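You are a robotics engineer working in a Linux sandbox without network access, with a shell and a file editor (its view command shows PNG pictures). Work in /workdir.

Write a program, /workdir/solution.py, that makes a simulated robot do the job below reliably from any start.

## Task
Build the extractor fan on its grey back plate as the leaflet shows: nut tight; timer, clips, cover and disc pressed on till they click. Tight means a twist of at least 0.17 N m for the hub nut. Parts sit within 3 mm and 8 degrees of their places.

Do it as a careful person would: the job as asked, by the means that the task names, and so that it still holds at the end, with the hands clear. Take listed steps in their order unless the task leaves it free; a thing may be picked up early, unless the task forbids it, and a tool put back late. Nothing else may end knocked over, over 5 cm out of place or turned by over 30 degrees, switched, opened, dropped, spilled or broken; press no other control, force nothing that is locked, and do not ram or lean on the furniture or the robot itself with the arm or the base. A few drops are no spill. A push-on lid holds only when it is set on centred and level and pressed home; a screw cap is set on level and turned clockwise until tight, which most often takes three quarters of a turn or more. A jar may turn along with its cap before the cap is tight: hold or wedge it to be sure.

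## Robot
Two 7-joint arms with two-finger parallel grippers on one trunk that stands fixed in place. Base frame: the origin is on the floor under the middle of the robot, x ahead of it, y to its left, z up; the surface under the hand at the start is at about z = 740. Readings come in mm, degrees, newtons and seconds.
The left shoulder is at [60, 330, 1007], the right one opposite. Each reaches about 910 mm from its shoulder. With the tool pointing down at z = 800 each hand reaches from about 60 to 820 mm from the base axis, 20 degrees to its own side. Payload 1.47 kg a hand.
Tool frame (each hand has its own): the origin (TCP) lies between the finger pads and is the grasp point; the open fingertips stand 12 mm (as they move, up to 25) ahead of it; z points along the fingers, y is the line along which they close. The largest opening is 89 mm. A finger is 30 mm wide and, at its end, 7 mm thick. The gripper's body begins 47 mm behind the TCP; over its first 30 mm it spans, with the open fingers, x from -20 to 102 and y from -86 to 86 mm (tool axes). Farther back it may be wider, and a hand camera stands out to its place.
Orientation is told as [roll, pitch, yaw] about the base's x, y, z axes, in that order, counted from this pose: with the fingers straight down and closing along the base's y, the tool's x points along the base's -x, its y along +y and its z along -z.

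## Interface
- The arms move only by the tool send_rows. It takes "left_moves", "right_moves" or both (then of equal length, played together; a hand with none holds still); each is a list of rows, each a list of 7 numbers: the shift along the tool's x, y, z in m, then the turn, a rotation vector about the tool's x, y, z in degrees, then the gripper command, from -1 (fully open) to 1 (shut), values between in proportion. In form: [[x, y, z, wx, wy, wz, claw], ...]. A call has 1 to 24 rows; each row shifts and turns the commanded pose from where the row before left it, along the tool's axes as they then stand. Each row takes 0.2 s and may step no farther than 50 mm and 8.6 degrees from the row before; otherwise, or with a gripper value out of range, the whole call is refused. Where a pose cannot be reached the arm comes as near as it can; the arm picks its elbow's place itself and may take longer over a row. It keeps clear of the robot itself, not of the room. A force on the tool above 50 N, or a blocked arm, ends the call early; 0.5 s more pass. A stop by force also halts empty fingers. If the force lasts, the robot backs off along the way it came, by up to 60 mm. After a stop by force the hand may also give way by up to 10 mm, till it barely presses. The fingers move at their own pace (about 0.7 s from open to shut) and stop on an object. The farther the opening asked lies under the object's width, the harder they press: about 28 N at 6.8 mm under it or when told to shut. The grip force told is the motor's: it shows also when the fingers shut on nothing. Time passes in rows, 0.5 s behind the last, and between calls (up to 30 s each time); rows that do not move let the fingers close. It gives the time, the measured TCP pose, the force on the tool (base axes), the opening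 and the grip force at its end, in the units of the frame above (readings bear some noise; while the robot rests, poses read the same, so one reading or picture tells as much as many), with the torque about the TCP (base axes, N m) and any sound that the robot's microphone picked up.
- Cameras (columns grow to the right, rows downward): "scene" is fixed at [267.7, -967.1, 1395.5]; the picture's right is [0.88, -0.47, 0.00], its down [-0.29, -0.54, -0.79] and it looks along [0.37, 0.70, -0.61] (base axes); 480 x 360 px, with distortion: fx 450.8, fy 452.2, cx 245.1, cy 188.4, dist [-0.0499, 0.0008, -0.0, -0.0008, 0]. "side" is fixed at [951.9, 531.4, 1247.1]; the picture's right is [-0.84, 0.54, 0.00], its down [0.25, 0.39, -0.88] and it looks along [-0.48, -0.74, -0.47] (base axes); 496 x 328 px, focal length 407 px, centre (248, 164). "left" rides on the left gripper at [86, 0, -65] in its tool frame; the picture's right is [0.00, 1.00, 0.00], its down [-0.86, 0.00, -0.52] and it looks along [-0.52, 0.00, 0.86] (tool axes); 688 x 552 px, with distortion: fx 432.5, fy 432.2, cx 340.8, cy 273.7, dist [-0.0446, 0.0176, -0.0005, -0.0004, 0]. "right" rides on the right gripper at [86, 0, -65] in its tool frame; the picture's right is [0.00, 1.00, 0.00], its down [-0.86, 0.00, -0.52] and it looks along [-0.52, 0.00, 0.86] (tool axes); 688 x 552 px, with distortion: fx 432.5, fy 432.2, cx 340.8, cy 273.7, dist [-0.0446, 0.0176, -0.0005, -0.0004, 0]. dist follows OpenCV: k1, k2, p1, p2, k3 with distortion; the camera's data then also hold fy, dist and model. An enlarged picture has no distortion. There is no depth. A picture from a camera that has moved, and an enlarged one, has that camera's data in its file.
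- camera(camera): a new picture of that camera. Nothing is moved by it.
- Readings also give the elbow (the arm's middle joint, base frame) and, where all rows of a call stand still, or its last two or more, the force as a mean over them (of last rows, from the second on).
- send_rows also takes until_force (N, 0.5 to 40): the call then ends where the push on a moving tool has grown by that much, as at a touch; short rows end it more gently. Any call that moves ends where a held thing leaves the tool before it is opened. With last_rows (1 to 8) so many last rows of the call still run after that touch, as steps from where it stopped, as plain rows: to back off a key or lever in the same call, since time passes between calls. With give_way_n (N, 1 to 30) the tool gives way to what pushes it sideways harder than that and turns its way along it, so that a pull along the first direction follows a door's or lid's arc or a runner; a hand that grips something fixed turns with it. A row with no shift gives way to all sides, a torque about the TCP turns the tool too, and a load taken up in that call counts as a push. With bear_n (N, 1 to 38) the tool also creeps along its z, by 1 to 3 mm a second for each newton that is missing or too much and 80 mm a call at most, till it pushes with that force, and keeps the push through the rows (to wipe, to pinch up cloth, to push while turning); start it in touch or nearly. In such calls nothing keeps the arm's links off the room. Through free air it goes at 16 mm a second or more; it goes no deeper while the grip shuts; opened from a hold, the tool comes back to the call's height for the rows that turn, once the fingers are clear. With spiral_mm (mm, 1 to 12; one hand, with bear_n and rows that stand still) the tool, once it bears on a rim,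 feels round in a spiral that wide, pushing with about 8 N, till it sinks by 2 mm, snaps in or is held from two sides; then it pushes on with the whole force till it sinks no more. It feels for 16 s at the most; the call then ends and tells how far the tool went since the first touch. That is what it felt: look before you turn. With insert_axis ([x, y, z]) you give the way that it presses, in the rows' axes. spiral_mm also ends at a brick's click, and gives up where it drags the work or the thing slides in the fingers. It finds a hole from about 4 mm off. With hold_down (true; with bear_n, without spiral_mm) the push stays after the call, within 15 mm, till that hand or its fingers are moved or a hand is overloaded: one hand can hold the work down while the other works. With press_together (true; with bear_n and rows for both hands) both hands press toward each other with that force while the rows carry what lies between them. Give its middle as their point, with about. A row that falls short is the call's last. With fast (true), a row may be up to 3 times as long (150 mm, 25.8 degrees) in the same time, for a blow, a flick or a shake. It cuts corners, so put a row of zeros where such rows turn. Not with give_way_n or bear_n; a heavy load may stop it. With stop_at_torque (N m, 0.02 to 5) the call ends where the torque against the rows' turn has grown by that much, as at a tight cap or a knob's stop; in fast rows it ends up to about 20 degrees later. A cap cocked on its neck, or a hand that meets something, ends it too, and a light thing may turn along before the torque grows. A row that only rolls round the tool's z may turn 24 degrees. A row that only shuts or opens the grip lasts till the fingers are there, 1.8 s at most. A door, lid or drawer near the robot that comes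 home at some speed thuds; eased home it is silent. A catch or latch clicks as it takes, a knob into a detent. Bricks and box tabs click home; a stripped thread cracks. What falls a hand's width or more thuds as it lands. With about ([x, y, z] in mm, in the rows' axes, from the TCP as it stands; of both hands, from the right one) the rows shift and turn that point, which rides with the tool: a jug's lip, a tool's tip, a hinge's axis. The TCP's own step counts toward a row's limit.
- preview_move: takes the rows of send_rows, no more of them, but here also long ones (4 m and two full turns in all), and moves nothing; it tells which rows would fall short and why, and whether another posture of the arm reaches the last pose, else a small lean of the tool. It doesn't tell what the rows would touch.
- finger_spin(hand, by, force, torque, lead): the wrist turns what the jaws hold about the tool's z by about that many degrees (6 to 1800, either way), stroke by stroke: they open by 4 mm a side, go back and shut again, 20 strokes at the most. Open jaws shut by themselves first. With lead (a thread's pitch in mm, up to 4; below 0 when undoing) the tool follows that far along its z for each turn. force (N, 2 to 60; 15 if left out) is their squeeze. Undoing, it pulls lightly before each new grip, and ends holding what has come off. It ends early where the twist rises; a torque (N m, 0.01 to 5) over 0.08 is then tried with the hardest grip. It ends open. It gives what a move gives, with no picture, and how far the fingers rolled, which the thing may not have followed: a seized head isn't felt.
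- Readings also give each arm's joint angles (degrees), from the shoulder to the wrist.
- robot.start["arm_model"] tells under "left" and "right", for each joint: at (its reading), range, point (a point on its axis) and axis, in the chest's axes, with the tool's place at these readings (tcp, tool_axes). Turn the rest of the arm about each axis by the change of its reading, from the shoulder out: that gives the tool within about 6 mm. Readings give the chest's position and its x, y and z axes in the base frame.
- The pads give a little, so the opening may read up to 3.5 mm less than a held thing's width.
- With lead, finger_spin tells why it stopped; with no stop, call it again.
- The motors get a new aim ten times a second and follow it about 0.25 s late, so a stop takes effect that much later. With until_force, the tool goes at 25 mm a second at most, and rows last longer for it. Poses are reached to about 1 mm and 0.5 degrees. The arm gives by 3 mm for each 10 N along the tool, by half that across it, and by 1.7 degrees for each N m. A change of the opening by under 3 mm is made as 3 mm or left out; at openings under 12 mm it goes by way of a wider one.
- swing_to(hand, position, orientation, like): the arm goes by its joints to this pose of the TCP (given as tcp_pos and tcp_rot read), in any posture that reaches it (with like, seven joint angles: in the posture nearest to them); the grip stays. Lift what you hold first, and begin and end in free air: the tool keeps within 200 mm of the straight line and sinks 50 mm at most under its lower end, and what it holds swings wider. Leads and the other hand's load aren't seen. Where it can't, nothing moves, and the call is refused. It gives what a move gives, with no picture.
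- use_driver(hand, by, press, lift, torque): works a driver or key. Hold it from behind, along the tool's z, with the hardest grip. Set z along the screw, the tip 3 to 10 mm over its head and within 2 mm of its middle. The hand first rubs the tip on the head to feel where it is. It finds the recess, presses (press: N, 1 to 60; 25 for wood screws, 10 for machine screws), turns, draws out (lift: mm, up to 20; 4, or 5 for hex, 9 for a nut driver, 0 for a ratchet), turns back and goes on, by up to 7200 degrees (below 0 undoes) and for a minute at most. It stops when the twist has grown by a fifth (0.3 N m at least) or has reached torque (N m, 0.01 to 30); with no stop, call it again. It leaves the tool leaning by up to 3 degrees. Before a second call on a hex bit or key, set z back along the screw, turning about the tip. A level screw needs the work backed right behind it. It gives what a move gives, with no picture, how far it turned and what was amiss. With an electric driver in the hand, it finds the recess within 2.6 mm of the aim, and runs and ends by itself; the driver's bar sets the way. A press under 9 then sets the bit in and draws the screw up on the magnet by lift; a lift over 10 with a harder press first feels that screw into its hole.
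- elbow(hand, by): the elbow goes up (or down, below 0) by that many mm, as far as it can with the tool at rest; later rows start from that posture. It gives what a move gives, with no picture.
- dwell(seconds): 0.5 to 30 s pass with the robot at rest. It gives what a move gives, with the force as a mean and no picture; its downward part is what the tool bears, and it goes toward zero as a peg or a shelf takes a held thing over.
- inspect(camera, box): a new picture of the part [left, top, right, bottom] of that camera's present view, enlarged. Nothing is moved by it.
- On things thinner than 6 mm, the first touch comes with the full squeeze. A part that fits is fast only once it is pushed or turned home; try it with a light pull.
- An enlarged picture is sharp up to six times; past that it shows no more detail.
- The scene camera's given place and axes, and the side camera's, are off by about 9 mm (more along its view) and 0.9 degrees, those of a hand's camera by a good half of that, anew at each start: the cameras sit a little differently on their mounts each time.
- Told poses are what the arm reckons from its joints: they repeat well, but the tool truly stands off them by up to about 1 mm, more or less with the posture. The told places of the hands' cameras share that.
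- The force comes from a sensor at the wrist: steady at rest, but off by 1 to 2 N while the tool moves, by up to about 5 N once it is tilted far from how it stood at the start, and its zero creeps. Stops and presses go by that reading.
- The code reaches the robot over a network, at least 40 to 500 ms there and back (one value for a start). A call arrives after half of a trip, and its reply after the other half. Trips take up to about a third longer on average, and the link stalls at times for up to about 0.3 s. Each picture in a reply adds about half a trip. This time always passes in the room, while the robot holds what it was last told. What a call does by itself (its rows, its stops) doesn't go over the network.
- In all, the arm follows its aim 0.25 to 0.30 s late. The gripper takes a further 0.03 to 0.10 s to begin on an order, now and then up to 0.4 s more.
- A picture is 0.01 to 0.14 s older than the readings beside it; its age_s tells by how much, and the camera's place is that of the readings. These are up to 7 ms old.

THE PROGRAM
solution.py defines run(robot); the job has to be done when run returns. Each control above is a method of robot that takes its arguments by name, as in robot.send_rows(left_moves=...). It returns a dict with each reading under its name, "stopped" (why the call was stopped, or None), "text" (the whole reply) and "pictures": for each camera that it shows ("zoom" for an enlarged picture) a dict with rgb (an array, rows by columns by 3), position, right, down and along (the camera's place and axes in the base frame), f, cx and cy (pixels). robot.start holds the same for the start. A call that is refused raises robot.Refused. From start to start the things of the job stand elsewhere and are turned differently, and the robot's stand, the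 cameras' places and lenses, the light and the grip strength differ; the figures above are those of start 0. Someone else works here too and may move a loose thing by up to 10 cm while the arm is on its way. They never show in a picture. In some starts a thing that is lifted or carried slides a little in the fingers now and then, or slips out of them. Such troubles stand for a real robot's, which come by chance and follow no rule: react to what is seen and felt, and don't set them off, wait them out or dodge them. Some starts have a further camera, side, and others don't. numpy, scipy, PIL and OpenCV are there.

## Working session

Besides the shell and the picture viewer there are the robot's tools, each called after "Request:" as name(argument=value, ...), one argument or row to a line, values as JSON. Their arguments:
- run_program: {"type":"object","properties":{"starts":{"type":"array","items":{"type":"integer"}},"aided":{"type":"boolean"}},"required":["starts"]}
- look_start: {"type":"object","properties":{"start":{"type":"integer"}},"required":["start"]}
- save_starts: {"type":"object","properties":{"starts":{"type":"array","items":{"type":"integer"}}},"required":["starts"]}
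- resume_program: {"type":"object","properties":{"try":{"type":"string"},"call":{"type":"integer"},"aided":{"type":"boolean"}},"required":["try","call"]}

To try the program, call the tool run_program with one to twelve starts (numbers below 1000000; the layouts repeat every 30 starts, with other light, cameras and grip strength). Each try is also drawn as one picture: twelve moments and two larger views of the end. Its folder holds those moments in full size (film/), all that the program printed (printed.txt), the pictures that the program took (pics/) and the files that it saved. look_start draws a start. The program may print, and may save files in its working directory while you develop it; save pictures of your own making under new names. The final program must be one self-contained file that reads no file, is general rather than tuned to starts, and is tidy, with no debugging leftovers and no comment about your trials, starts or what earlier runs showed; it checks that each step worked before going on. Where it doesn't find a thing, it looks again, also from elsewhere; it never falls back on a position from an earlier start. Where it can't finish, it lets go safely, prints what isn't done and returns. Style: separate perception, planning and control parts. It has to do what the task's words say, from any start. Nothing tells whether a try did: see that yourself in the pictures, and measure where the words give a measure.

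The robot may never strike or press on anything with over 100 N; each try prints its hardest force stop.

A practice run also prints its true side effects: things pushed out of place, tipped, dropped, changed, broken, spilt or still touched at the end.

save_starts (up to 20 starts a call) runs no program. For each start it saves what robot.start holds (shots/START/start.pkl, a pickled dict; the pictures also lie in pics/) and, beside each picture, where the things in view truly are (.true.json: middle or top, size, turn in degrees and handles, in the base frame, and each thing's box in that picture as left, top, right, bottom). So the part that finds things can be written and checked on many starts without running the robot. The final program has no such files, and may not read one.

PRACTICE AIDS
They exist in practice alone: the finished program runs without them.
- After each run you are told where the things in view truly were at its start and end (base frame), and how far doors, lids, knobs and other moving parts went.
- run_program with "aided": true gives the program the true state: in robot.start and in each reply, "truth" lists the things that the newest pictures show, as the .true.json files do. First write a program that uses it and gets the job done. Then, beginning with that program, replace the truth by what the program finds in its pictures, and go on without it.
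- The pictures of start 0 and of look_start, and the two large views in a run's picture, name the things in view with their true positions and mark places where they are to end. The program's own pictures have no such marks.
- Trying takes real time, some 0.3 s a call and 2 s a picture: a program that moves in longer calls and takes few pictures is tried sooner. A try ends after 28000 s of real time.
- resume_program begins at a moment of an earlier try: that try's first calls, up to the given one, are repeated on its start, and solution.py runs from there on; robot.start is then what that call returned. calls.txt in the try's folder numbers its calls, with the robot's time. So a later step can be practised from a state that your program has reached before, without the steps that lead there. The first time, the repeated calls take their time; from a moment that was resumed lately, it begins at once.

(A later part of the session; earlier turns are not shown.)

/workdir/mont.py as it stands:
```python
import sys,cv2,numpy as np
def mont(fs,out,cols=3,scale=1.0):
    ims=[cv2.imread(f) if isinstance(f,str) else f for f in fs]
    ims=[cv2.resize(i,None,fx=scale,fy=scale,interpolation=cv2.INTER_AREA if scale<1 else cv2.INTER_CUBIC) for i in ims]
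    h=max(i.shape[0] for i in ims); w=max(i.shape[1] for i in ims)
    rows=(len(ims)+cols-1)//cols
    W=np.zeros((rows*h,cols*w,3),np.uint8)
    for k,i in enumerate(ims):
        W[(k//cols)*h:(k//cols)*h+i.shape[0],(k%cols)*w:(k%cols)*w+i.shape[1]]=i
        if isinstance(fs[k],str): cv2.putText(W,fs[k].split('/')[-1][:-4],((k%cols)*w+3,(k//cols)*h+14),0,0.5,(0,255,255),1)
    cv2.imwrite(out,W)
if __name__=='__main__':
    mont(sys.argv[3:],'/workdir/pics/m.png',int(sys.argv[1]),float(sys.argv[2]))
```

```bash
cd /workdir; cut -c1-260 runs/008_start0/printed.txt | head -40
```

```text
swing 5.4 [559.9, -60.1, 900.2] [0.1, 0.0, 120.1] [0.2, 0.0, -0.1] [0.0, 0.04, -0.01] 88.8 0.0 [28.4, 22.2, 0.0, 99.0, 0.0, 58.8, 88.3] None
dwell 6.6 [560.0, -60.1, 900.2] [0.1, 0.0, 120.1] [0.1, -0.1, -0.1] [0.0, 0.01, 0.0] 88.8 0.0 [28.3, 22.3, 0.0, 99.0, 0.0, 58.9, 88.2] None
dwell 7.8 [560.0, -60.1, 900.2] [0.1, 0.0, 120.1] [0.3, 0.0, 0.2] [-0.01, 0.04, -0.01] 88.8 0.1 [28.3, 22.3, 0.0, 99.0, 0.0, 58.9, 88.2] None
dwell 9.1 [560.0, -60.1, 900.2] [0.1, 0.0, 120.1] [0.3, 0.0, 0.1] [-0.01, 0.05, -0.01] 88.8 0.0 [28.3, 22.3, 0.0, 99.0, 0.0, 58.9, 88.2] None
   cam [ 86.6    0.26 -64.  ] [-0.5176  0.0015  0.8556] [ 7.0e-04  1.0e+00 -1.5e-03]
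zero 10.4 [560.0, -60.1, 900.2] [0.1, 0.0, 120.1] [0.2, -0.1, -0.1] [0.0, 0.03, -0.01] 88.8 0.1 [28.3, 22.3, 0.0, 99.0, 0.0, 58.9, 88.2] None
zero 11.4 [560.0, -60.1, 900.2] [0.1, 0.0, 120.1] [0.2, -0.1, 0.0] [0.01, 0.04, -0.01] 88.8 0.1 [28.3, 22.3, 0.0, 99.0, 0.0, 58.9, 88.2] None
turn40 13.2 [560.1, -60.1, 900.3] [0.1, -0.2, 80.0] [0.2, 0.1, 0.1] [-0.02, 0.04, 0.0] 88.8 0.0 [33.3, 22.3, -5.8, 99.1, 2.8, 58.7, 126.5] None
dwell 14.4 [560.2, -60.2, 900.5] [0.1, -0.2, 80.1] [0.1, 0.2, 0.2] [-0.02, 0.02, 0.0] 88.8 0.1 [33.2, 22.2, -5.7, 99.1, 2.8, 58.7, 126.3] None
   cam [ 8.684e+01 -6.000e-02 -6.410e+01] [-5.17e-01  7.00e-04  8.56e-01] [ 9.e-04  1.e+00 -4.e-04]
turn-100 16.5 [559.6, -60.0, 900.5] [0.3, 0.0, 180.0] [0.4, 0.1, 0.5] [-0.01, 0.07, -0.01] 88.8 0.0 [21.0, 22.4, 8.6, 99.0, -4.1, 59.0, 31.2] None
dwell 17.7 [560.0, -59.8, 900.1] [0.2, 0.0, 179.7] [0.3, 0.1, 0.2] [-0.02, 0.04, -0.01] 88.8 0.1 [21.1, 22.5, 8.5, 98.9, -4.1, 59.0, 31.4] None
   cam [ 86.3    0.37 -63.8 ] [-0.5177  0.0013  0.8556] [ 2.0e-04  1.0e+00 -1.4e-03]
x+.3 19.1 [560.0, -59.8, 900.1] [0.2, 0.0, 179.7] [0.2, 0.1, 0.1] [-0.02, 0.04, -0.01] 88.8 0.0 [21.1, 22.5, 8.5, 98.9, -4.1, 59.0, 31.4] None
x+.3 20.0 [560.8, -60.2, 899.8] [0.3, 0.0, 179.7] [0.1, -0.1, 0.1] [0.01, 0.03, -0.01] 88.8 0.1 [21.1, 22.6, 8.5, 98.7, -4.1, 59.0, 31.3] None
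x+.3 21.0 [560.8, -60.1, 899.9] [0.2, 0.0, 179.7] [0.3, -0.1, 0.2] [0.0, 0.05, -0.01] 88.8 0.1 [21.1, 22.6, 8.5, 98.8, -4.1, 59.0, 31.3] None
x+.3 21.9 [560.8, -60.1, 899.9] [0.2, 0.0, 179.7] [0.3, 0.0, 0.1] [0.0, 0.04, -0.01] 88.8 0.1 [21.1, 22.6, 8.5, 98.8, -4.1, 59.0, 31.3] None
x+.3 22.9 [560.8, -60.1, 899.9] [0.2, 0.0, 179.7] [0.3, 0.0, 0.1] [0.0, 0.06, -0.01] 88.8 0.1 [21.1, 22.6, 8.5, 98.8, -4.1, 59.0, 31.3] None
x-.3 23.9 [560.8, -60.1, 899.9] [0.2, 0.0, 179.7] [0.2, -0.1, 0.3] [0.01, 0.04, -0.01] 88.8 0.1 [21.1, 22.6, 8.5, 98.8, -4.1, 59.0, 31.3] None
x-.3 24.9 [560.8, -60.1, 899.9] [0.2, 0.0, 179.7] [0.4, 0.0, 0.1] [-0.01, 0.07, -0.01] 88.8 0.1 [21.1, 22.6, 8.5, 98.8, -4.1, 59.0, 31.3] None
x-.3 25.8 [560.8, -60.1, 899.9] [0.2, 0.0, 179.7] [0.3, -0.1, 0.1] [0.0, 0.05, -0.01] 88.8 0.0 [21.1, 22.6, 8.5, 98.8, -4.1, 59.0, 31.3] None
x-.3 26.8 [560.0, -59.5, 900.1] [0.2, 0.0, 179.7] [0.1, 0.0, 0.0] [0.0, 0.02, -0.01] 88.8 0.1 [21.1, 22.5, 8.5, 98.9, -4.1, 59.0, 31.4] None
x-.3 27.8 [560.2, -59.8, 900.0] [0.2, 0.0, 179.7] [0.2, 0.0, 0.3] [-0.01, 0.04, -0.01] 88.8 0.1 [21.1, 22.5, 8.5, 98.9, -4.1, 59.0, 31.4] None
y+.3 28.8 [560.2, -59.9, 900.0] [0.2, 0.0, 179.7] [0.2, 0.0, 0.2] [0.0, 0.04, -0.01] 88.8 0.1 [21.1, 22.5, 8.5, 98.9, -4.1, 59.0, 31.4] None
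y+.3 29.8 [559.9, -60.9, 899.9] [0.2, 0.0, 179.7] [0.3, 0.1, 0.4] [-0.01, 0.04, -0.01] 88.8 0.2 [21.0, 22.4, 8.5, 99.1, -4.0, 58.9, 31.3] None
y+.3 30.8 [559.8, -60.9, 899.8] [0.2, 0.0, 179.7] [0.3, 0.0, 0.3] [-0.01, 0.05, -0.01] 88.8 0.0 [21.0, 22.4, 8.5, 99.1, -4.0, 58.9, 31.3] None
y+.3 31.7 [559.8, -60.9, 899.8] [0.2, 0.0, 179.7] [0.1, 0.0, 0.2] [-0.01, 0.02, -0.01] 88.8 0.0 [21.0, 22.4, 8.5, 99.1, -4.0, 58.9, 31.3] None
y-.3 32.7 [559.8, -60.9, 899.8] [0.2, 0.0, 179.7] [0.3, 0.0, 0.3] [-0.01, 0.05, -0.01] 88.8 0.1 [21.0, 22.4, 8.5, 99.1, -4.0, 58.9, 31.3] None
y-.3 33.8 [559.8, -60.9, 899.8] [0.2, 0.0, 179.7] [0.2, 0.1, 0.1] [-0.02, 0.05, -0.01] 88.8 0.0 [21.0, 22.4, 8.5, 99.1, -4.0, 58.9, 31.3] None
y-.3 34.7 [560.0, -59.9, 900.1] [0.3, 0.0, 179.7] [0.1, 0.0, -0.1] [-0.01, 0.02, -0.01] 88.8 0.2 [21.1, 22.5, 8.5, 98.9, -4.1, 59.0, 31.4] None
y-.3 35.7 [560.1, -60.0, 900.2] [0.2, 0.0, 179.7] [0.3, 0.0, 0.0] [-0.01, 0.04, 0.0] 88.8 0.1 [21.1, 22.5, 8.5, 98.9, -4.1, 59.0, 31.4] None
down120 37.2 [560.0, -59.5, 779.8] [0.2, 0.0, 179.8] [0.3, 0.1, 0.0] [-0.01, 0.04, -0.01] 88.8 0.0 [21.9, 33.1, 7.3, 104.2, -6.1, 43.3, 32.7] None
dwell 38.4 [560.2, -59.6, 780.3] [0.2, 0.0, 179.7] [0.2, 0.1, 0.0] [-0.01, 0.03, -0.01] 88.8 0.1 [21.9, 33.0, 7.3, 104.2, -6.1, 43.2, 32.7] None
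   cam [ 86.1    0.47 -63.8 ] [-0.5175  0.0013  0.8557] [ 0.001  1.    -0.001]
grip -1 39.8 [560.2, -59.6, 780.3] [0.2, 0.0, 179.7] [0.1, 0.1, -0.2] [-0.01, 0.03, -0.01] 88.8 0.2 [21.9, 33.0, 7.3, 104.2, -6.1, 43.2, 32.7] None
touch 42.0 [559.9, -60.0, 752.8] [0.2, 0.0, 179.7] [0.2, -0.6, 0.8] [0.04, 0.01, -0.01] 88.8 0.1 [22.2, 36.0, 6.9, 104.5, -6.5, 39.9, 33.0] stopped in row 4 (right hand): the force on the tool changed by as much as was asked; the commanded pose now lies on the
 axes: [[1.0, 0.0, 0.0], [0.0, 1.0, 0.0], [0.0, 0.0, 1.0]]
stopped in row 4 (right hand): the force on the tool changed by as much as was asked; the commanded pose now lies on the row's line, as far along as the tool got
dwell 43.2 [559.8, -59.8, 752.9] [0.2, 0.0, 179.7] [0.1, -0.4, 0.6] [0.04, 0.0, -0.01] 88.8 0.0 [22.2, 36.0, 6.8, 104.4, -6.5, 40.0, 33.0] None
up 44.3 [559.8, -60.3, 768.2] [0.2, 0.0, 179.7] [0.2, 0.1, -0.2] [-0.01, 0.03, -0.01] 88.8 0.1 [22.0, 34.2, 7.1, 104.5, -6.3, 41.7, 32.8] None
```

```bash
cd /workdir; grep -E "^(grip|dwell)" runs/008_start0/printed.txt | tail -14 | cut -c1-110; cat > /workdir/solution.py <<'E'
import numpy as np, cv2, pickle
def run(robot):
    out=[]
    cmd=np.zeros(3)
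    def rec(tag,r):
        p=robot.inspect(camera='right',box=[272,220,410,330])['pictures']['zoom']
        out.append((tag,cmd.copy(),r,p))
    r=robot.swing_to(hand='right',position=[560,-60,900],orientation=[0,0,120],like=[30,10,0,110,0,60,90])
    r=robot.swing_to(hand='right',position=[664+10,-190-17,853],orientation=[0,0,120],like=r['right_joint angles'])
    r=robot.dwell(seconds=0.5); rec('0',r)
    def mv(tag,*ds):
        nonlocal cmd
        for d in ds: cmd+=d
        r=robot.send_rows(right_moves=[[d[0]/1000,d[1]/1000,d[2]/1000,0,0,0,-1] for d in ds]); rec(tag,r)
    for k in range(8): mv('x',[0.25,0,0])
    for k in range(8): mv('x',[-0.25,0,0])
    for k in range(8): mv('y',[0,0.25,0])
    for k in range(8): mv('y',[0,-0.25,0])
    for d in ([30,0,0],[-30,0,0],[0,30,0],[0,-30,0],[0,0,30],[0,0,-30],[3,0,0],[-3,0,0],[0,3,0],[0,-3,0],[0,0,-3]):
        d=np.array(d,float); mv('ret%s'%d,d,0*d,0*d,-d)
        r=robot.dwell(seconds=0.5); rec('dw',r)
    pickle.dump(out,open('o.pkl','wb'))
E
```

```text
grip -1 39.8 [560.2, -59.6, 780.3] [0.2, 0.0, 179.7] [0.1, 0.1, -0.2] [-0.01, 0.03, -0.01] 88.8 0.2 [21.9, 33.
dwell 43.2 [559.8, -59.8, 752.9] [0.2, 0.0, 179.7] [0.1, -0.4, 0.6] [0.04, 0.0, -0.01] 88.8 0.0 [22.2, 36.0, 6
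grip -0.5 45.5 [559.8, -60.3, 768.1] [0.2, 0.0, -179.8] [0.2, 0.1, -0.1] [-0.02, 0.04, 0.0] 66.8 0.0 [22.0, 34
dwell 48.2 [560.2, -59.6, 760.2] [0.2, 0.0, -179.8] [0.4, -0.2, 0.2] [0.0, 0.04, -0.01] 66.8 0.2 [22.1, 35.3, 
grip -0.25 50.3 [559.7, -59.7, 775.4] [0.2, 0.0, -179.8] [0.1, 0.1, -0.2] [-0.02, 0.02, 0.0] 56.0 0.1 [22.0, 3
dwell 53.2 [560.2, -59.6, 762.6] [0.2, 0.0, -179.8] [0.2, 0.1, 0.6] [-0.08, 0.02, -0.01] 56.0 0.0 [22.1, 35.0,
grip 0 55.4 [559.5, -59.7, 777.0] [0.2, 0.0, -179.8] [0.1, 0.3, -0.1] [-0.05, 0.02, 0.0] 44.8 0.1 [22.0, 33.3,
dwell 58.3 [560.2, -59.6, 764.1] [0.2, 0.0, -179.8] [0.2, -0.2, 0.4] [0.01, -0.01, -0.01] 44.8 0.2 [22.1, 34.8
grip 0.3 60.4 [559.7, -59.6, 778.8] [0.2, 0.0, 179.7] [0.2, 0.5, -0.1] [-0.08, 0.04, -0.01] 30.8 0.2 [22.1, 33
dwell 63.4 [560.1, -59.8, 765.4] [0.2, 0.0, 179.7] [0.0, 0.2, 0.3] [-0.05, 0.0, 0.0] 30.8 0.1 [22.2, 34.6, 6.9
grip 0.6 65.5 [559.7, -60.0, 780.0] [0.2, 0.0, 179.8] [0.0, 0.2, -0.4] [-0.04, 0.0, -0.01] 18.0 0.1 [22.1, 32.
dwell 68.4 [559.4, -60.0, 765.9] [0.2, 0.0, 179.8] [-0.1, -0.2, 0.2] [0.01, 0.0, 0.0] 18.0 0.1 [22.2, 34.5, 6.
grip 1 70.6 [560.3, -60.2, 780.9] [0.2, 0.0, 179.8] [0.2, 0.1, -0.2] [-0.02, 0.04, -0.01] 0.0 22.6 [22.1, 32.9
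dwell 73.6 [560.3, -59.9, 764.9] [0.2, 0.0, 179.8] [0.3, 0.0, -0.2] [-0.02, 0.05, 0.0] 0.0 22.9 [22.3, 34.7, 6
```

Request:
run_program(
  starts=[0],
)

```text
start 0: the program ran to its end; ended at 91 s after 112 calls; force stops 0; side effects: none; picture: runs/009_start0/film.png
truly, at the start (base frame, mm): fan back plate middle [491.0, -231.0, 755.0], turned 94.0 degrees; motor mount middle [716.0, -299.0, 745.0], turned -142.0 degrees; motor mount middle [664.0, -190.0, 745.0], turned 135.0 degrees; motor mount middle [665.0, 21.0, 745.0], turned 61.0 degrees; fan motor middle [773.0, -96.0, 773.0], turned -123.0 degrees; impeller middle [542.0, 68.0, 753.0], turned -51.0 degrees; draught shutter middle [426.0, 47.0, 750.0], turned 63.0 degrees; capacitor middle [476.0, -78.0, 760.0], turned -160.0 degrees; push clip middle [670.0, -111.0, 747.0], turned 72.0 degrees; push clip middle [478.0, -29.0, 747.0], turned -42.0 degrees; push clip middle [623.0, -313.0, 747.0], turned -12.0 degrees; hub nut middle [615.0, 174.0, 746.0], turned 121.0 degrees; timer module middle [546.0, 210.0, 752.0], turned -12.0 degrees; grille cover middle [591.0, -564.0, 791.0], turned -86.0 degrees; trim disc middle [428.0, -515.0, 749.0], turned -66.0 degrees
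truly, at the end (base frame, mm): fan back plate middle [491.0, -231.0, 755.0], turned 94.0 degrees; motor mount middle [716.0, -299.0, 745.0], turned -142.0 degrees; motor mount middle [664.0, -190.0, 745.0], turned 135.0 degrees; motor mount middle [665.0, 21.0, 745.0], turned 61.0 degrees; fan motor middle [773.0, -96.0, 773.0], turned -123.0 degrees; impeller middle [542.0, 68.0, 753.0], turned -51.0 degrees; draught shutter middle [426.0, 47.0, 750.0], turned 63.0 degrees; capacitor middle [476.0, -78.0, 760.0], turned -160.0 degrees; push clip middle [670.0, -111.0, 747.0], turned 72.0 degrees; push clip middle [478.0, -29.0, 747.0], turned -42.0 degrees; push clip middle [623.0, -313.0, 747.0], turned -12.0 degrees; hub nut middle [615.0, 174.0, 746.0], turned 121.0 degrees; timer module middle [546.0, 210.0, 752.0], turned -12.0 degrees; grille cover middle [591.0, -564.0, 791.0], turned -86.0 degrees; trim disc middle [428.0, -515.0, 749.0], turned -66.0 degrees; leaflet middle [958.0, -312.0, 873.0], turned -94.0 degrees
```

```bash
cd /workdir; python3 - <<'E'
import pickle,numpy as np,cv2
from scipy.spatial.transform import Rotation as Rot
D=pickle.load(open('runs/009_start0/o.pkl','rb'))
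def cen(p):
    g=cv2.GaussianBlur(p['rgb'][...,0].astype(np.float32),(0,0),1.5); w=np.clip((75-g)/20,0,1)
    ys,xs=np.mgrid[:g.shape[0],:g.shape[1]]
    return np.array([(w*xs).sum(),(w*ys).sum()])/w.sum(), w.sum()
R=Rot.from_euler('xyz',[0,0,120],degrees=True).as_matrix()@np.diag([-1.,1,-1])
def hit(p,c,ref):
    d=ref['along']+ref['right']*(c[0]-p['cx'])/p['f']+ref['down']*(c[1]-p['cy'])/p['f']
    return ref['position']+d*(745-ref['position'][2])/d[2]
p0=D[0][3]; h0=hit(p0,cen(p0)[0],p0); print(cen(p0),h0)
np.set_printoptions(suppress=True,precision=2,sign=' ',floatmode='fixed')
for tag,cmd,r,p in D:
    c,a=cen(p)
    print(f'{tag:20s}',cmd[:2],'img',(R.T@(h0-hit(p,c,p0)))[:2],'tcp',R.T@(np.array(r['right_tcp_pos'])-D[0][2]['right_tcp_pos']),'cam',R.T@(p['position']-p0['position']),'err',(R.T@(hit(p,c,p)-h0))[:2])
E
```

```text
(array([397.02583453, 297.43941197]), np.float32(29282.322)) [ 658.6606588  -191.72733984  745.        ]
0                    [ 0.00  0.00] img [ 0.00  0.00] tcp [ 0.00  0.00  0.00] cam [ 0.00  0.00  0.00] err [ 0.00  0.00]
x                    [ 0.25  0.00] img [ 0.12 -0.21] tcp [ 0.00  0.00  0.10] cam [-0.09 -0.05  0.10] err [-0.14  0.16]
x                    [ 0.50  0.00] img [ 0.14 -0.32] tcp [ 0.00  0.00  0.10] cam [-0.09 -0.05  0.10] err [-0.17  0.27]
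x                    [ 0.75  0.00] img [ 1.52  0.03] tcp [ 1.46  0.27  0.30] cam [ 1.43  0.13  0.20] err [ 0.06  0.09]
x                    [ 1.00  0.00] img [ 1.48 -0.02] tcp [ 1.38  0.22  0.30] cam [ 1.43  0.13  0.10] err [ 0.07  0.15]
x                    [ 1.25  0.00] img [ 1.45  0.07] tcp [ 1.38  0.22  0.40] cam [ 1.43  0.13  0.10] err [ 0.10  0.06]
x                    [ 1.50  0.00] img [ 1.49 -0.02] tcp [ 1.29  0.17  0.40] cam [ 1.43  0.13  0.10] err [ 0.07  0.13]
x                    [ 1.75  0.00] img [ 1.50 -0.04] tcp [ 1.38  0.22  0.40] cam [ 1.43  0.13  0.10] err [ 0.05  0.17]
x                    [ 2.00  0.00] img [ 1.49 -0.03] tcp [ 1.38  0.22  0.40] cam [ 1.43  0.13  0.10] err [ 0.06  0.16]
x                    [ 1.75  0.00] img [ 1.43  0.09] tcp [ 1.38  0.22  0.40] cam [ 1.43  0.13  0.10] err [ 0.12  0.04]
x                    [ 1.50  0.00] img [ 1.46 -0.01] tcp [ 1.38  0.22  0.40] cam [ 1.43  0.13  0.10] err [ 0.09  0.14]
x                    [ 1.25  0.00] img [ 1.40  0.15] tcp [ 1.38  0.22  0.30] cam [ 1.43  0.13  0.10] err [ 0.15 -0.03]
x                    [ 1.00  0.00] img [ 1.47 -0.02] tcp [ 1.38  0.22  0.40] cam [ 1.43  0.13  0.20] err [ 0.14  0.14]
x                    [ 0.75  0.00] img [ 1.45  0.03] tcp [ 1.38  0.22  0.40] cam [ 1.43  0.13  0.20] err [ 0.17  0.09]
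x                    [ 0.50  0.00] img [ 1.42  0.05] tcp [ 1.38  0.22  0.40] cam [ 1.43  0.13  0.10] err [ 0.12  0.08]
x                    [ 0.25  0.00] img [ 0.25 -0.07] tcp [ 0.52  0.30  0.10] cam [ 0.19 -0.12 -0.10] err [-0.16 -0.04]
x                    [ 0.00  0.00] img [ 0.37 -0.14] tcp [ 0.40  0.11  0.30] cam [ 0.27 -0.07 -0.10] err [-0.19  0.06]
y                    [ 0.00  0.25] img [ 0.41 -0.20] tcp [ 0.40  0.11  0.30] cam [ 0.27 -0.07 -0.10] err [-0.23  0.12]
y                    [ 0.00  0.50] img [ 0.43 -0.25] tcp [ 0.40  0.11  0.30] cam [ 0.27 -0.07 -0.10] err [-0.25  0.18]
y                    [ 0.00  0.75] img [ 0.72  0.62] tcp [ 1.03  0.82  0.40] cam [ 0.59  0.57  0.00] err [-0.16 -0.06]
y                    [ 0.00  1.00] img [ 0.77  0.53] tcp [ 0.80  0.81  0.50] cam [ 0.51  0.52  0.00] err [-0.28  0.02]
y                    [ 0.00  1.25] img [ 0.80  0.52] tcp [ 0.80  0.81  0.50] cam [ 0.59  0.57  0.00] err [-0.23  0.07]
y                    [ 0.00  1.50] img [ 0.77  0.53] tcp [ 0.80  0.81  0.50] cam [ 0.51  0.52  0.00] err [-0.29  0.01]
y                    [ 0.00  1.75] img [ 0.45  2.10] tcp [ 0.35  2.40  0.50] cam [ 0.24  1.99  0.20] err [-0.15 -0.09]
y                    [ 0.00  2.00] img [ 0.44  2.02] tcp [ 0.40  2.31  0.30] cam [ 0.29  1.90  0.10] err [-0.13 -0.12]
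y                    [ 0.00  1.75] img [ 0.47  1.95] tcp [ 0.40  2.31  0.30] cam [ 0.24  1.99  0.10] err [-0.22  0.06]
y                    [ 0.00  1.50] img [-0.18  1.04] tcp [ 0.01  1.39  0.10] cam [-0.15  1.07  0.00] err [-0.00  0.02]
y                    [ 0.00  1.25] img [ 0.03  1.01] tcp [-0.18  1.51  0.30] cam [-0.12  1.20  0.10] err [-0.12  0.20]
y                    [ 0.00  1.00] img [ 0.88  0.51] tcp [ 0.75  0.90  0.30] cam [ 0.63  0.71  0.10] err [-0.26  0.24]
y                    [ 0.00  0.75] img [ 0.82  0.56] tcp [ 0.53  0.88  0.30] cam [ 0.58  0.80  0.10] err [-0.21  0.27]
y                    [ 0.00  0.50] img [ 0.79  0.60] tcp [ 0.62  0.93  0.30] cam [ 0.58  0.80  0.10] err [-0.19  0.25]
y                    [ 0.00  0.25] img [ 0.84  0.52] tcp [ 0.62  0.93  0.30] cam [ 0.58  0.80  0.10] err [-0.24  0.33]
y                    [ 0.00  0.00] img [ 0.30 -0.34] tcp [-0.04 -0.14  0.40] cam [ 0.24 -0.21  0.30] err [ 0.12  0.14]
ret[30.  0.  0.]     [ 0.00  0.00] img [ 1.11  0.09] tcp [ 0.79  0.23  0.40] cam [ 0.74  0.31  0.20] err [-0.27  0.25]
dw                   [ 0.00  0.00] img [ 1.06  0.18] tcp [ 0.74  0.31  0.30] cam [ 0.74  0.31  0.10] err [-0.26  0.15]
ret[-30.   0.   0.]  [ 0.00  0.00] img [ 2.39  0.55] tcp [ 0.01 -0.22  0.20] cam [ 1.85  0.60  0.50] err [-0.34  0.04]
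dw                   [ 0.00  0.00] img [ 1.26  0.03] tcp [ 1.15  0.20  0.40] cam [ 1.25  0.03  0.20] err [ 0.07 -0.02]
ret[ 0. 30.  0.]     [ 0.00  0.00] img [ 0.62 -0.52] tcp [ 0.90  0.64  0.50] cam [ 0.39 -0.47  0.00] err [-0.30  0.05]
dw                   [ 0.00  0.00] img [ 0.45 -0.27] tcp [ 0.34 -0.38  0.30] cam [ 0.35 -0.61  0.00] err [-0.14 -0.33]
ret[  0. -30.   0.]  [ 0.00  0.00] img [ 0.17 -0.01] tcp [-0.10  0.17 -0.10] cam [ 0.36 -0.02 -0.40] err [-0.08 -0.15]
dw                   [ 0.00  0.00] img [ 0.32  0.15] tcp [ 0.38  0.34  0.20] cam [ 0.36 -0.02 -0.30] err [-0.19 -0.16]
ret[ 0.  0. 30.]     [ 0.00  0.00] img [ 0.03  0.05] tcp [ 0.31  0.87  0.70] cam [ 0.09  0.05 -0.80] err [-0.41 -0.14]
dw                   [ 0.00  0.00] img [ 0.34  0.25] tcp [ 0.25  0.37  0.00] cam [ 0.33  0.42  0.00] err [-0.08  0.17]
ret[  0.   0. -30.]  [ 0.00  0.00] img [ 0.10  0.02] tcp [ 0.18  0.68  0.50] cam [ 0.35  0.20 -0.40] err [-0.05  0.17]
dw                   [ 0.00  0.00] img [ 0.05  0.16] tcp [ 0.30  0.29 -0.50] cam [ 0.35  0.20 -0.40] err [-0.02  0.05]
ret[3. 0. 0.]        [ 0.00  0.00] img [ 0.37 -0.08] tcp [ 0.57  0.21 -0.50] cam [ 0.67  0.04 -0.50] err [-0.04  0.12]
dw                   [ 0.00  0.00] img [ 0.38  0.04] tcp [ 0.61  0.35 -0.50] cam [ 0.76  0.09 -0.50] err [-0.01  0.07]
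ret[-3.  0.  0.]     [ 0.00  0.00] img [ 0.34 -0.03] tcp [ 0.69  0.40 -0.40] cam [ 0.67  0.04 -0.40] err [ 0.00  0.08]
dw                   [ 0.00  0.00] img [ 0.21  0.01] tcp [ 0.52  0.30 -0.40] cam [ 0.58 -0.01 -0.40] err [ 0.06 -0.01]
ret[0. 3. 0.]        [ 0.00  0.00] img [ 0.36 -0.01] tcp [ 0.47  0.39 -0.40] cam [ 0.53  0.08 -0.30] err [-0.06  0.10]
dw                   [ 0.00  0.00] img [ 0.41  0.05] tcp [ 0.56  0.44 -0.30] cam [ 0.62  0.13 -0.30] err [-0.05  0.09]
ret[ 0. -3.  0.]     [ 0.00  0.00] img [ 0.54 -0.25] tcp [ 0.63 -0.10 -0.40] cam [ 0.73 -0.27 -0.30] err [-0.06 -0.01]
dw                   [ 0.00  0.00] img [ 0.57 -0.40] tcp [ 0.53  0.08 -0.10] cam [ 0.65 -0.32 -0.20] err [-0.13  0.11]
ret[ 0.  0. -3.]     [ 0.00  0.00] img [ 0.60 -0.43] tcp [ 0.58 -0.01  0.00] cam [ 0.70 -0.41 -0.10] err [-0.06  0.06]
dw                   [ 0.00  0.00] img [ 0.53 -0.43] tcp [ 0.58 -0.01 -0.10] cam [ 0.70 -0.41 -0.20] err [-0.04  0.04]
```

```bash
cd /workdir; cat > /workdir/solution.py <<'E'
import numpy as np, cv2, pickle
from scipy.spatial.transform import Rotation as Rot
R0=np.diag([-1.,1,-1])
CAM=np.array([86.,0,-65]); AL=np.array([-0.516,0,0.8566])
def run(robot):
    out=[]
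    PL=Rot.from_euler('z',94,degrees=True).as_matrix()
    last=[None]
    def snap(hand,name,P,size):
        r=robot.dwell(seconds=0.5)
        if P is None: c=robot.camera(camera=hand)['pictures'][hand]
        else:
            R=Rot.from_euler('xyz',r[hand+'_tcp_rot'],degrees=True).as_matrix()@R0
            d=R.T@(np.array(P)-r[hand+'_tcp_pos'])-CAM; z=d@AL
            u=341+432*d[1]/z; v=274+432*(d@[-0.8566,0,-0.516])/z
            h=max(46,size/z*432*0.5); w=h*688/552
            c=robot.inspect(camera=hand,box=[int(max(0,u-w)),int(max(0,v-h)),int(min(688,u+w)),int(min(552,v+h))])['pictures']['zoom']
        cv2.imwrite(f'{name}.png',c['rgb'][:,:,::-1])
        out.append((name,hand,r,c))
    def go(hand,P,pitch,yaw,d):
        R=Rot.from_euler('xyz',[0,pitch,yaw],degrees=True).as_matrix()@R0
        p=np.array(P,float)-R@(CAM+AL*d)
        j7=(20+180-yaw+180)%360-180
        robot.swing_to(hand=hand,position=list(p),orientation=[0,pitch,yaw],like=[20,10,0,115,0,60,j7])
    W=lambda x,y,z: PL@[x,y,z]+[491,-231,740]
    for k,(pitch,yaw) in enumerate([(0,60),(-25,94),(0,150),(20,184),(-25,184),(0,240),(-25,274),(0,330)]):
        go('right',W(0,0,10),pitch,yaw,260)
        snap('right',f'all{k}',None,0)
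        for n,P,s in [('seat',(-66,0,8),75),('cup',(72,54,10),70),('frame',(72,-50,8),75),('pin',(0,0,18),95)]:
            snap('right',f'{n}{k}',W(*P),s)
        if k in(1,4): snap('right',f'pinz{k}',W(-19,33,20),30)
    robot.swing_to(hand='right',position=[500,-150,960],orientation=[0,0,180],like=[20,10,0,115,0,60,20])
    snap('right','own',None,0)
    robot.swing_to(hand='left',position=[500,150,980],orientation=[0,-59,-90])
    snap('left','g0',None,0); snap('left','g0z',[500,-150,975],100)
    robot.send_rows(right_moves=[[0,0,0,0,0,18,-1]]*5)
    snap('left','g1',None,0); snap('left','g1z',[500,-150,975],130)
    robot.send_rows(right_moves=[[0,0,0,0,0,0,0.6]])
    snap('left','g2',None,0); snap('left','g2z',[500,-150,965],100); snap('right','own2',None,0)
    pickle.dump(out,open('o.pkl','wb'))
E
```

```text
(no output)
```

Request:
run_program(
  starts=[0],
)

```text
start 0: the program ran to its end; ended at 113 s after 112 calls; force stops 0; side effects: none; picture: runs/010_start0/film.png
truly, at the start (base frame, mm): fan back plate middle [491.0, -231.0, 755.0], turned 94.0 degrees; motor mount middle [716.0, -299.0, 745.0], turned -142.0 degrees; motor mount middle [664.0, -190.0, 745.0], turned 135.0 degrees; motor mount middle [665.0, 21.0, 745.0], turned 61.0 degrees; fan motor middle [773.0, -96.0, 773.0], turned -123.0 degrees; impeller middle [542.0, 68.0, 753.0], turned -51.0 degrees; draught shutter middle [426.0, 47.0, 750.0], turned 63.0 degrees; capacitor middle [476.0, -78.0, 760.0], turned -160.0 degrees; push clip middle [670.0, -111.0, 747.0], turned 72.0 degrees; push clip middle [478.0, -29.0, 747.0], turned -42.0 degrees; push clip middle [623.0, -313.0, 747.0], turned -12.0 degrees; hub nut middle [615.0, 174.0, 746.0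], turned 121.0 degrees; timer module middle [546.0, 210.0, 752.0], turned -12.0 degrees; grille cover middle [591.0, -564.0, 791.0], turned -86.0 degrees; trim disc middle [428.0, -515.0, 749.0], turned -66.0 degrees
truly, at the end (base frame, mm): fan back plate middle [491.0, -231.0, 755.0], turned 94.0 degrees; motor mount middle [716.0, -299.0, 745.0], turned -142.0 degrees; motor mount middle [664.0, -190.0, 745.0], turned 135.0 degrees; motor mount middle [665.0, 21.0, 745.0], turned 61.0 degrees; fan motor middle [773.0, -96.0, 773.0], turned -123.0 degrees; impeller middle [542.0, 68.0, 753.0], turned -51.0 degrees; draught shutter middle [426.0, 47.0, 750.0], turned 63.0 degrees; capacitor middle [476.0, -78.0, 760.0], turned -160.0 degrees; push clip middle [670.0, -111.0, 747.0], turned 72.0 degrees; push clip middle [478.0, -29.0, 747.0], turned -42.0 degrees; push clip middle [623.0, -313.0, 747.0], turned -12.0 degrees; hub nut middle [615.0, 174.0, 746.0], turned 121.0 degrees; timer module middle [546.0, 210.0, 752.0], turned -12.0 degrees; grille cover middle [591.0, -564.0, 791.0], turned -86.0 degrees; trim disc middle [428.0, -515.0, 749.0], turned -66.0 degrees
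```

```bash
cd /workdir; R=runs/010_start0; python3 mont.py 3 0.9 $R/{seat1,cup4,frame6,pinz1,frame3,seat3}.png; cp pics/m.png pics/m1.png; python3 mont.py 4 0.7 $R/{g0,g0z,g1,g1z,g2,g2z,own,own2}.png
```

```text
(no output)
```

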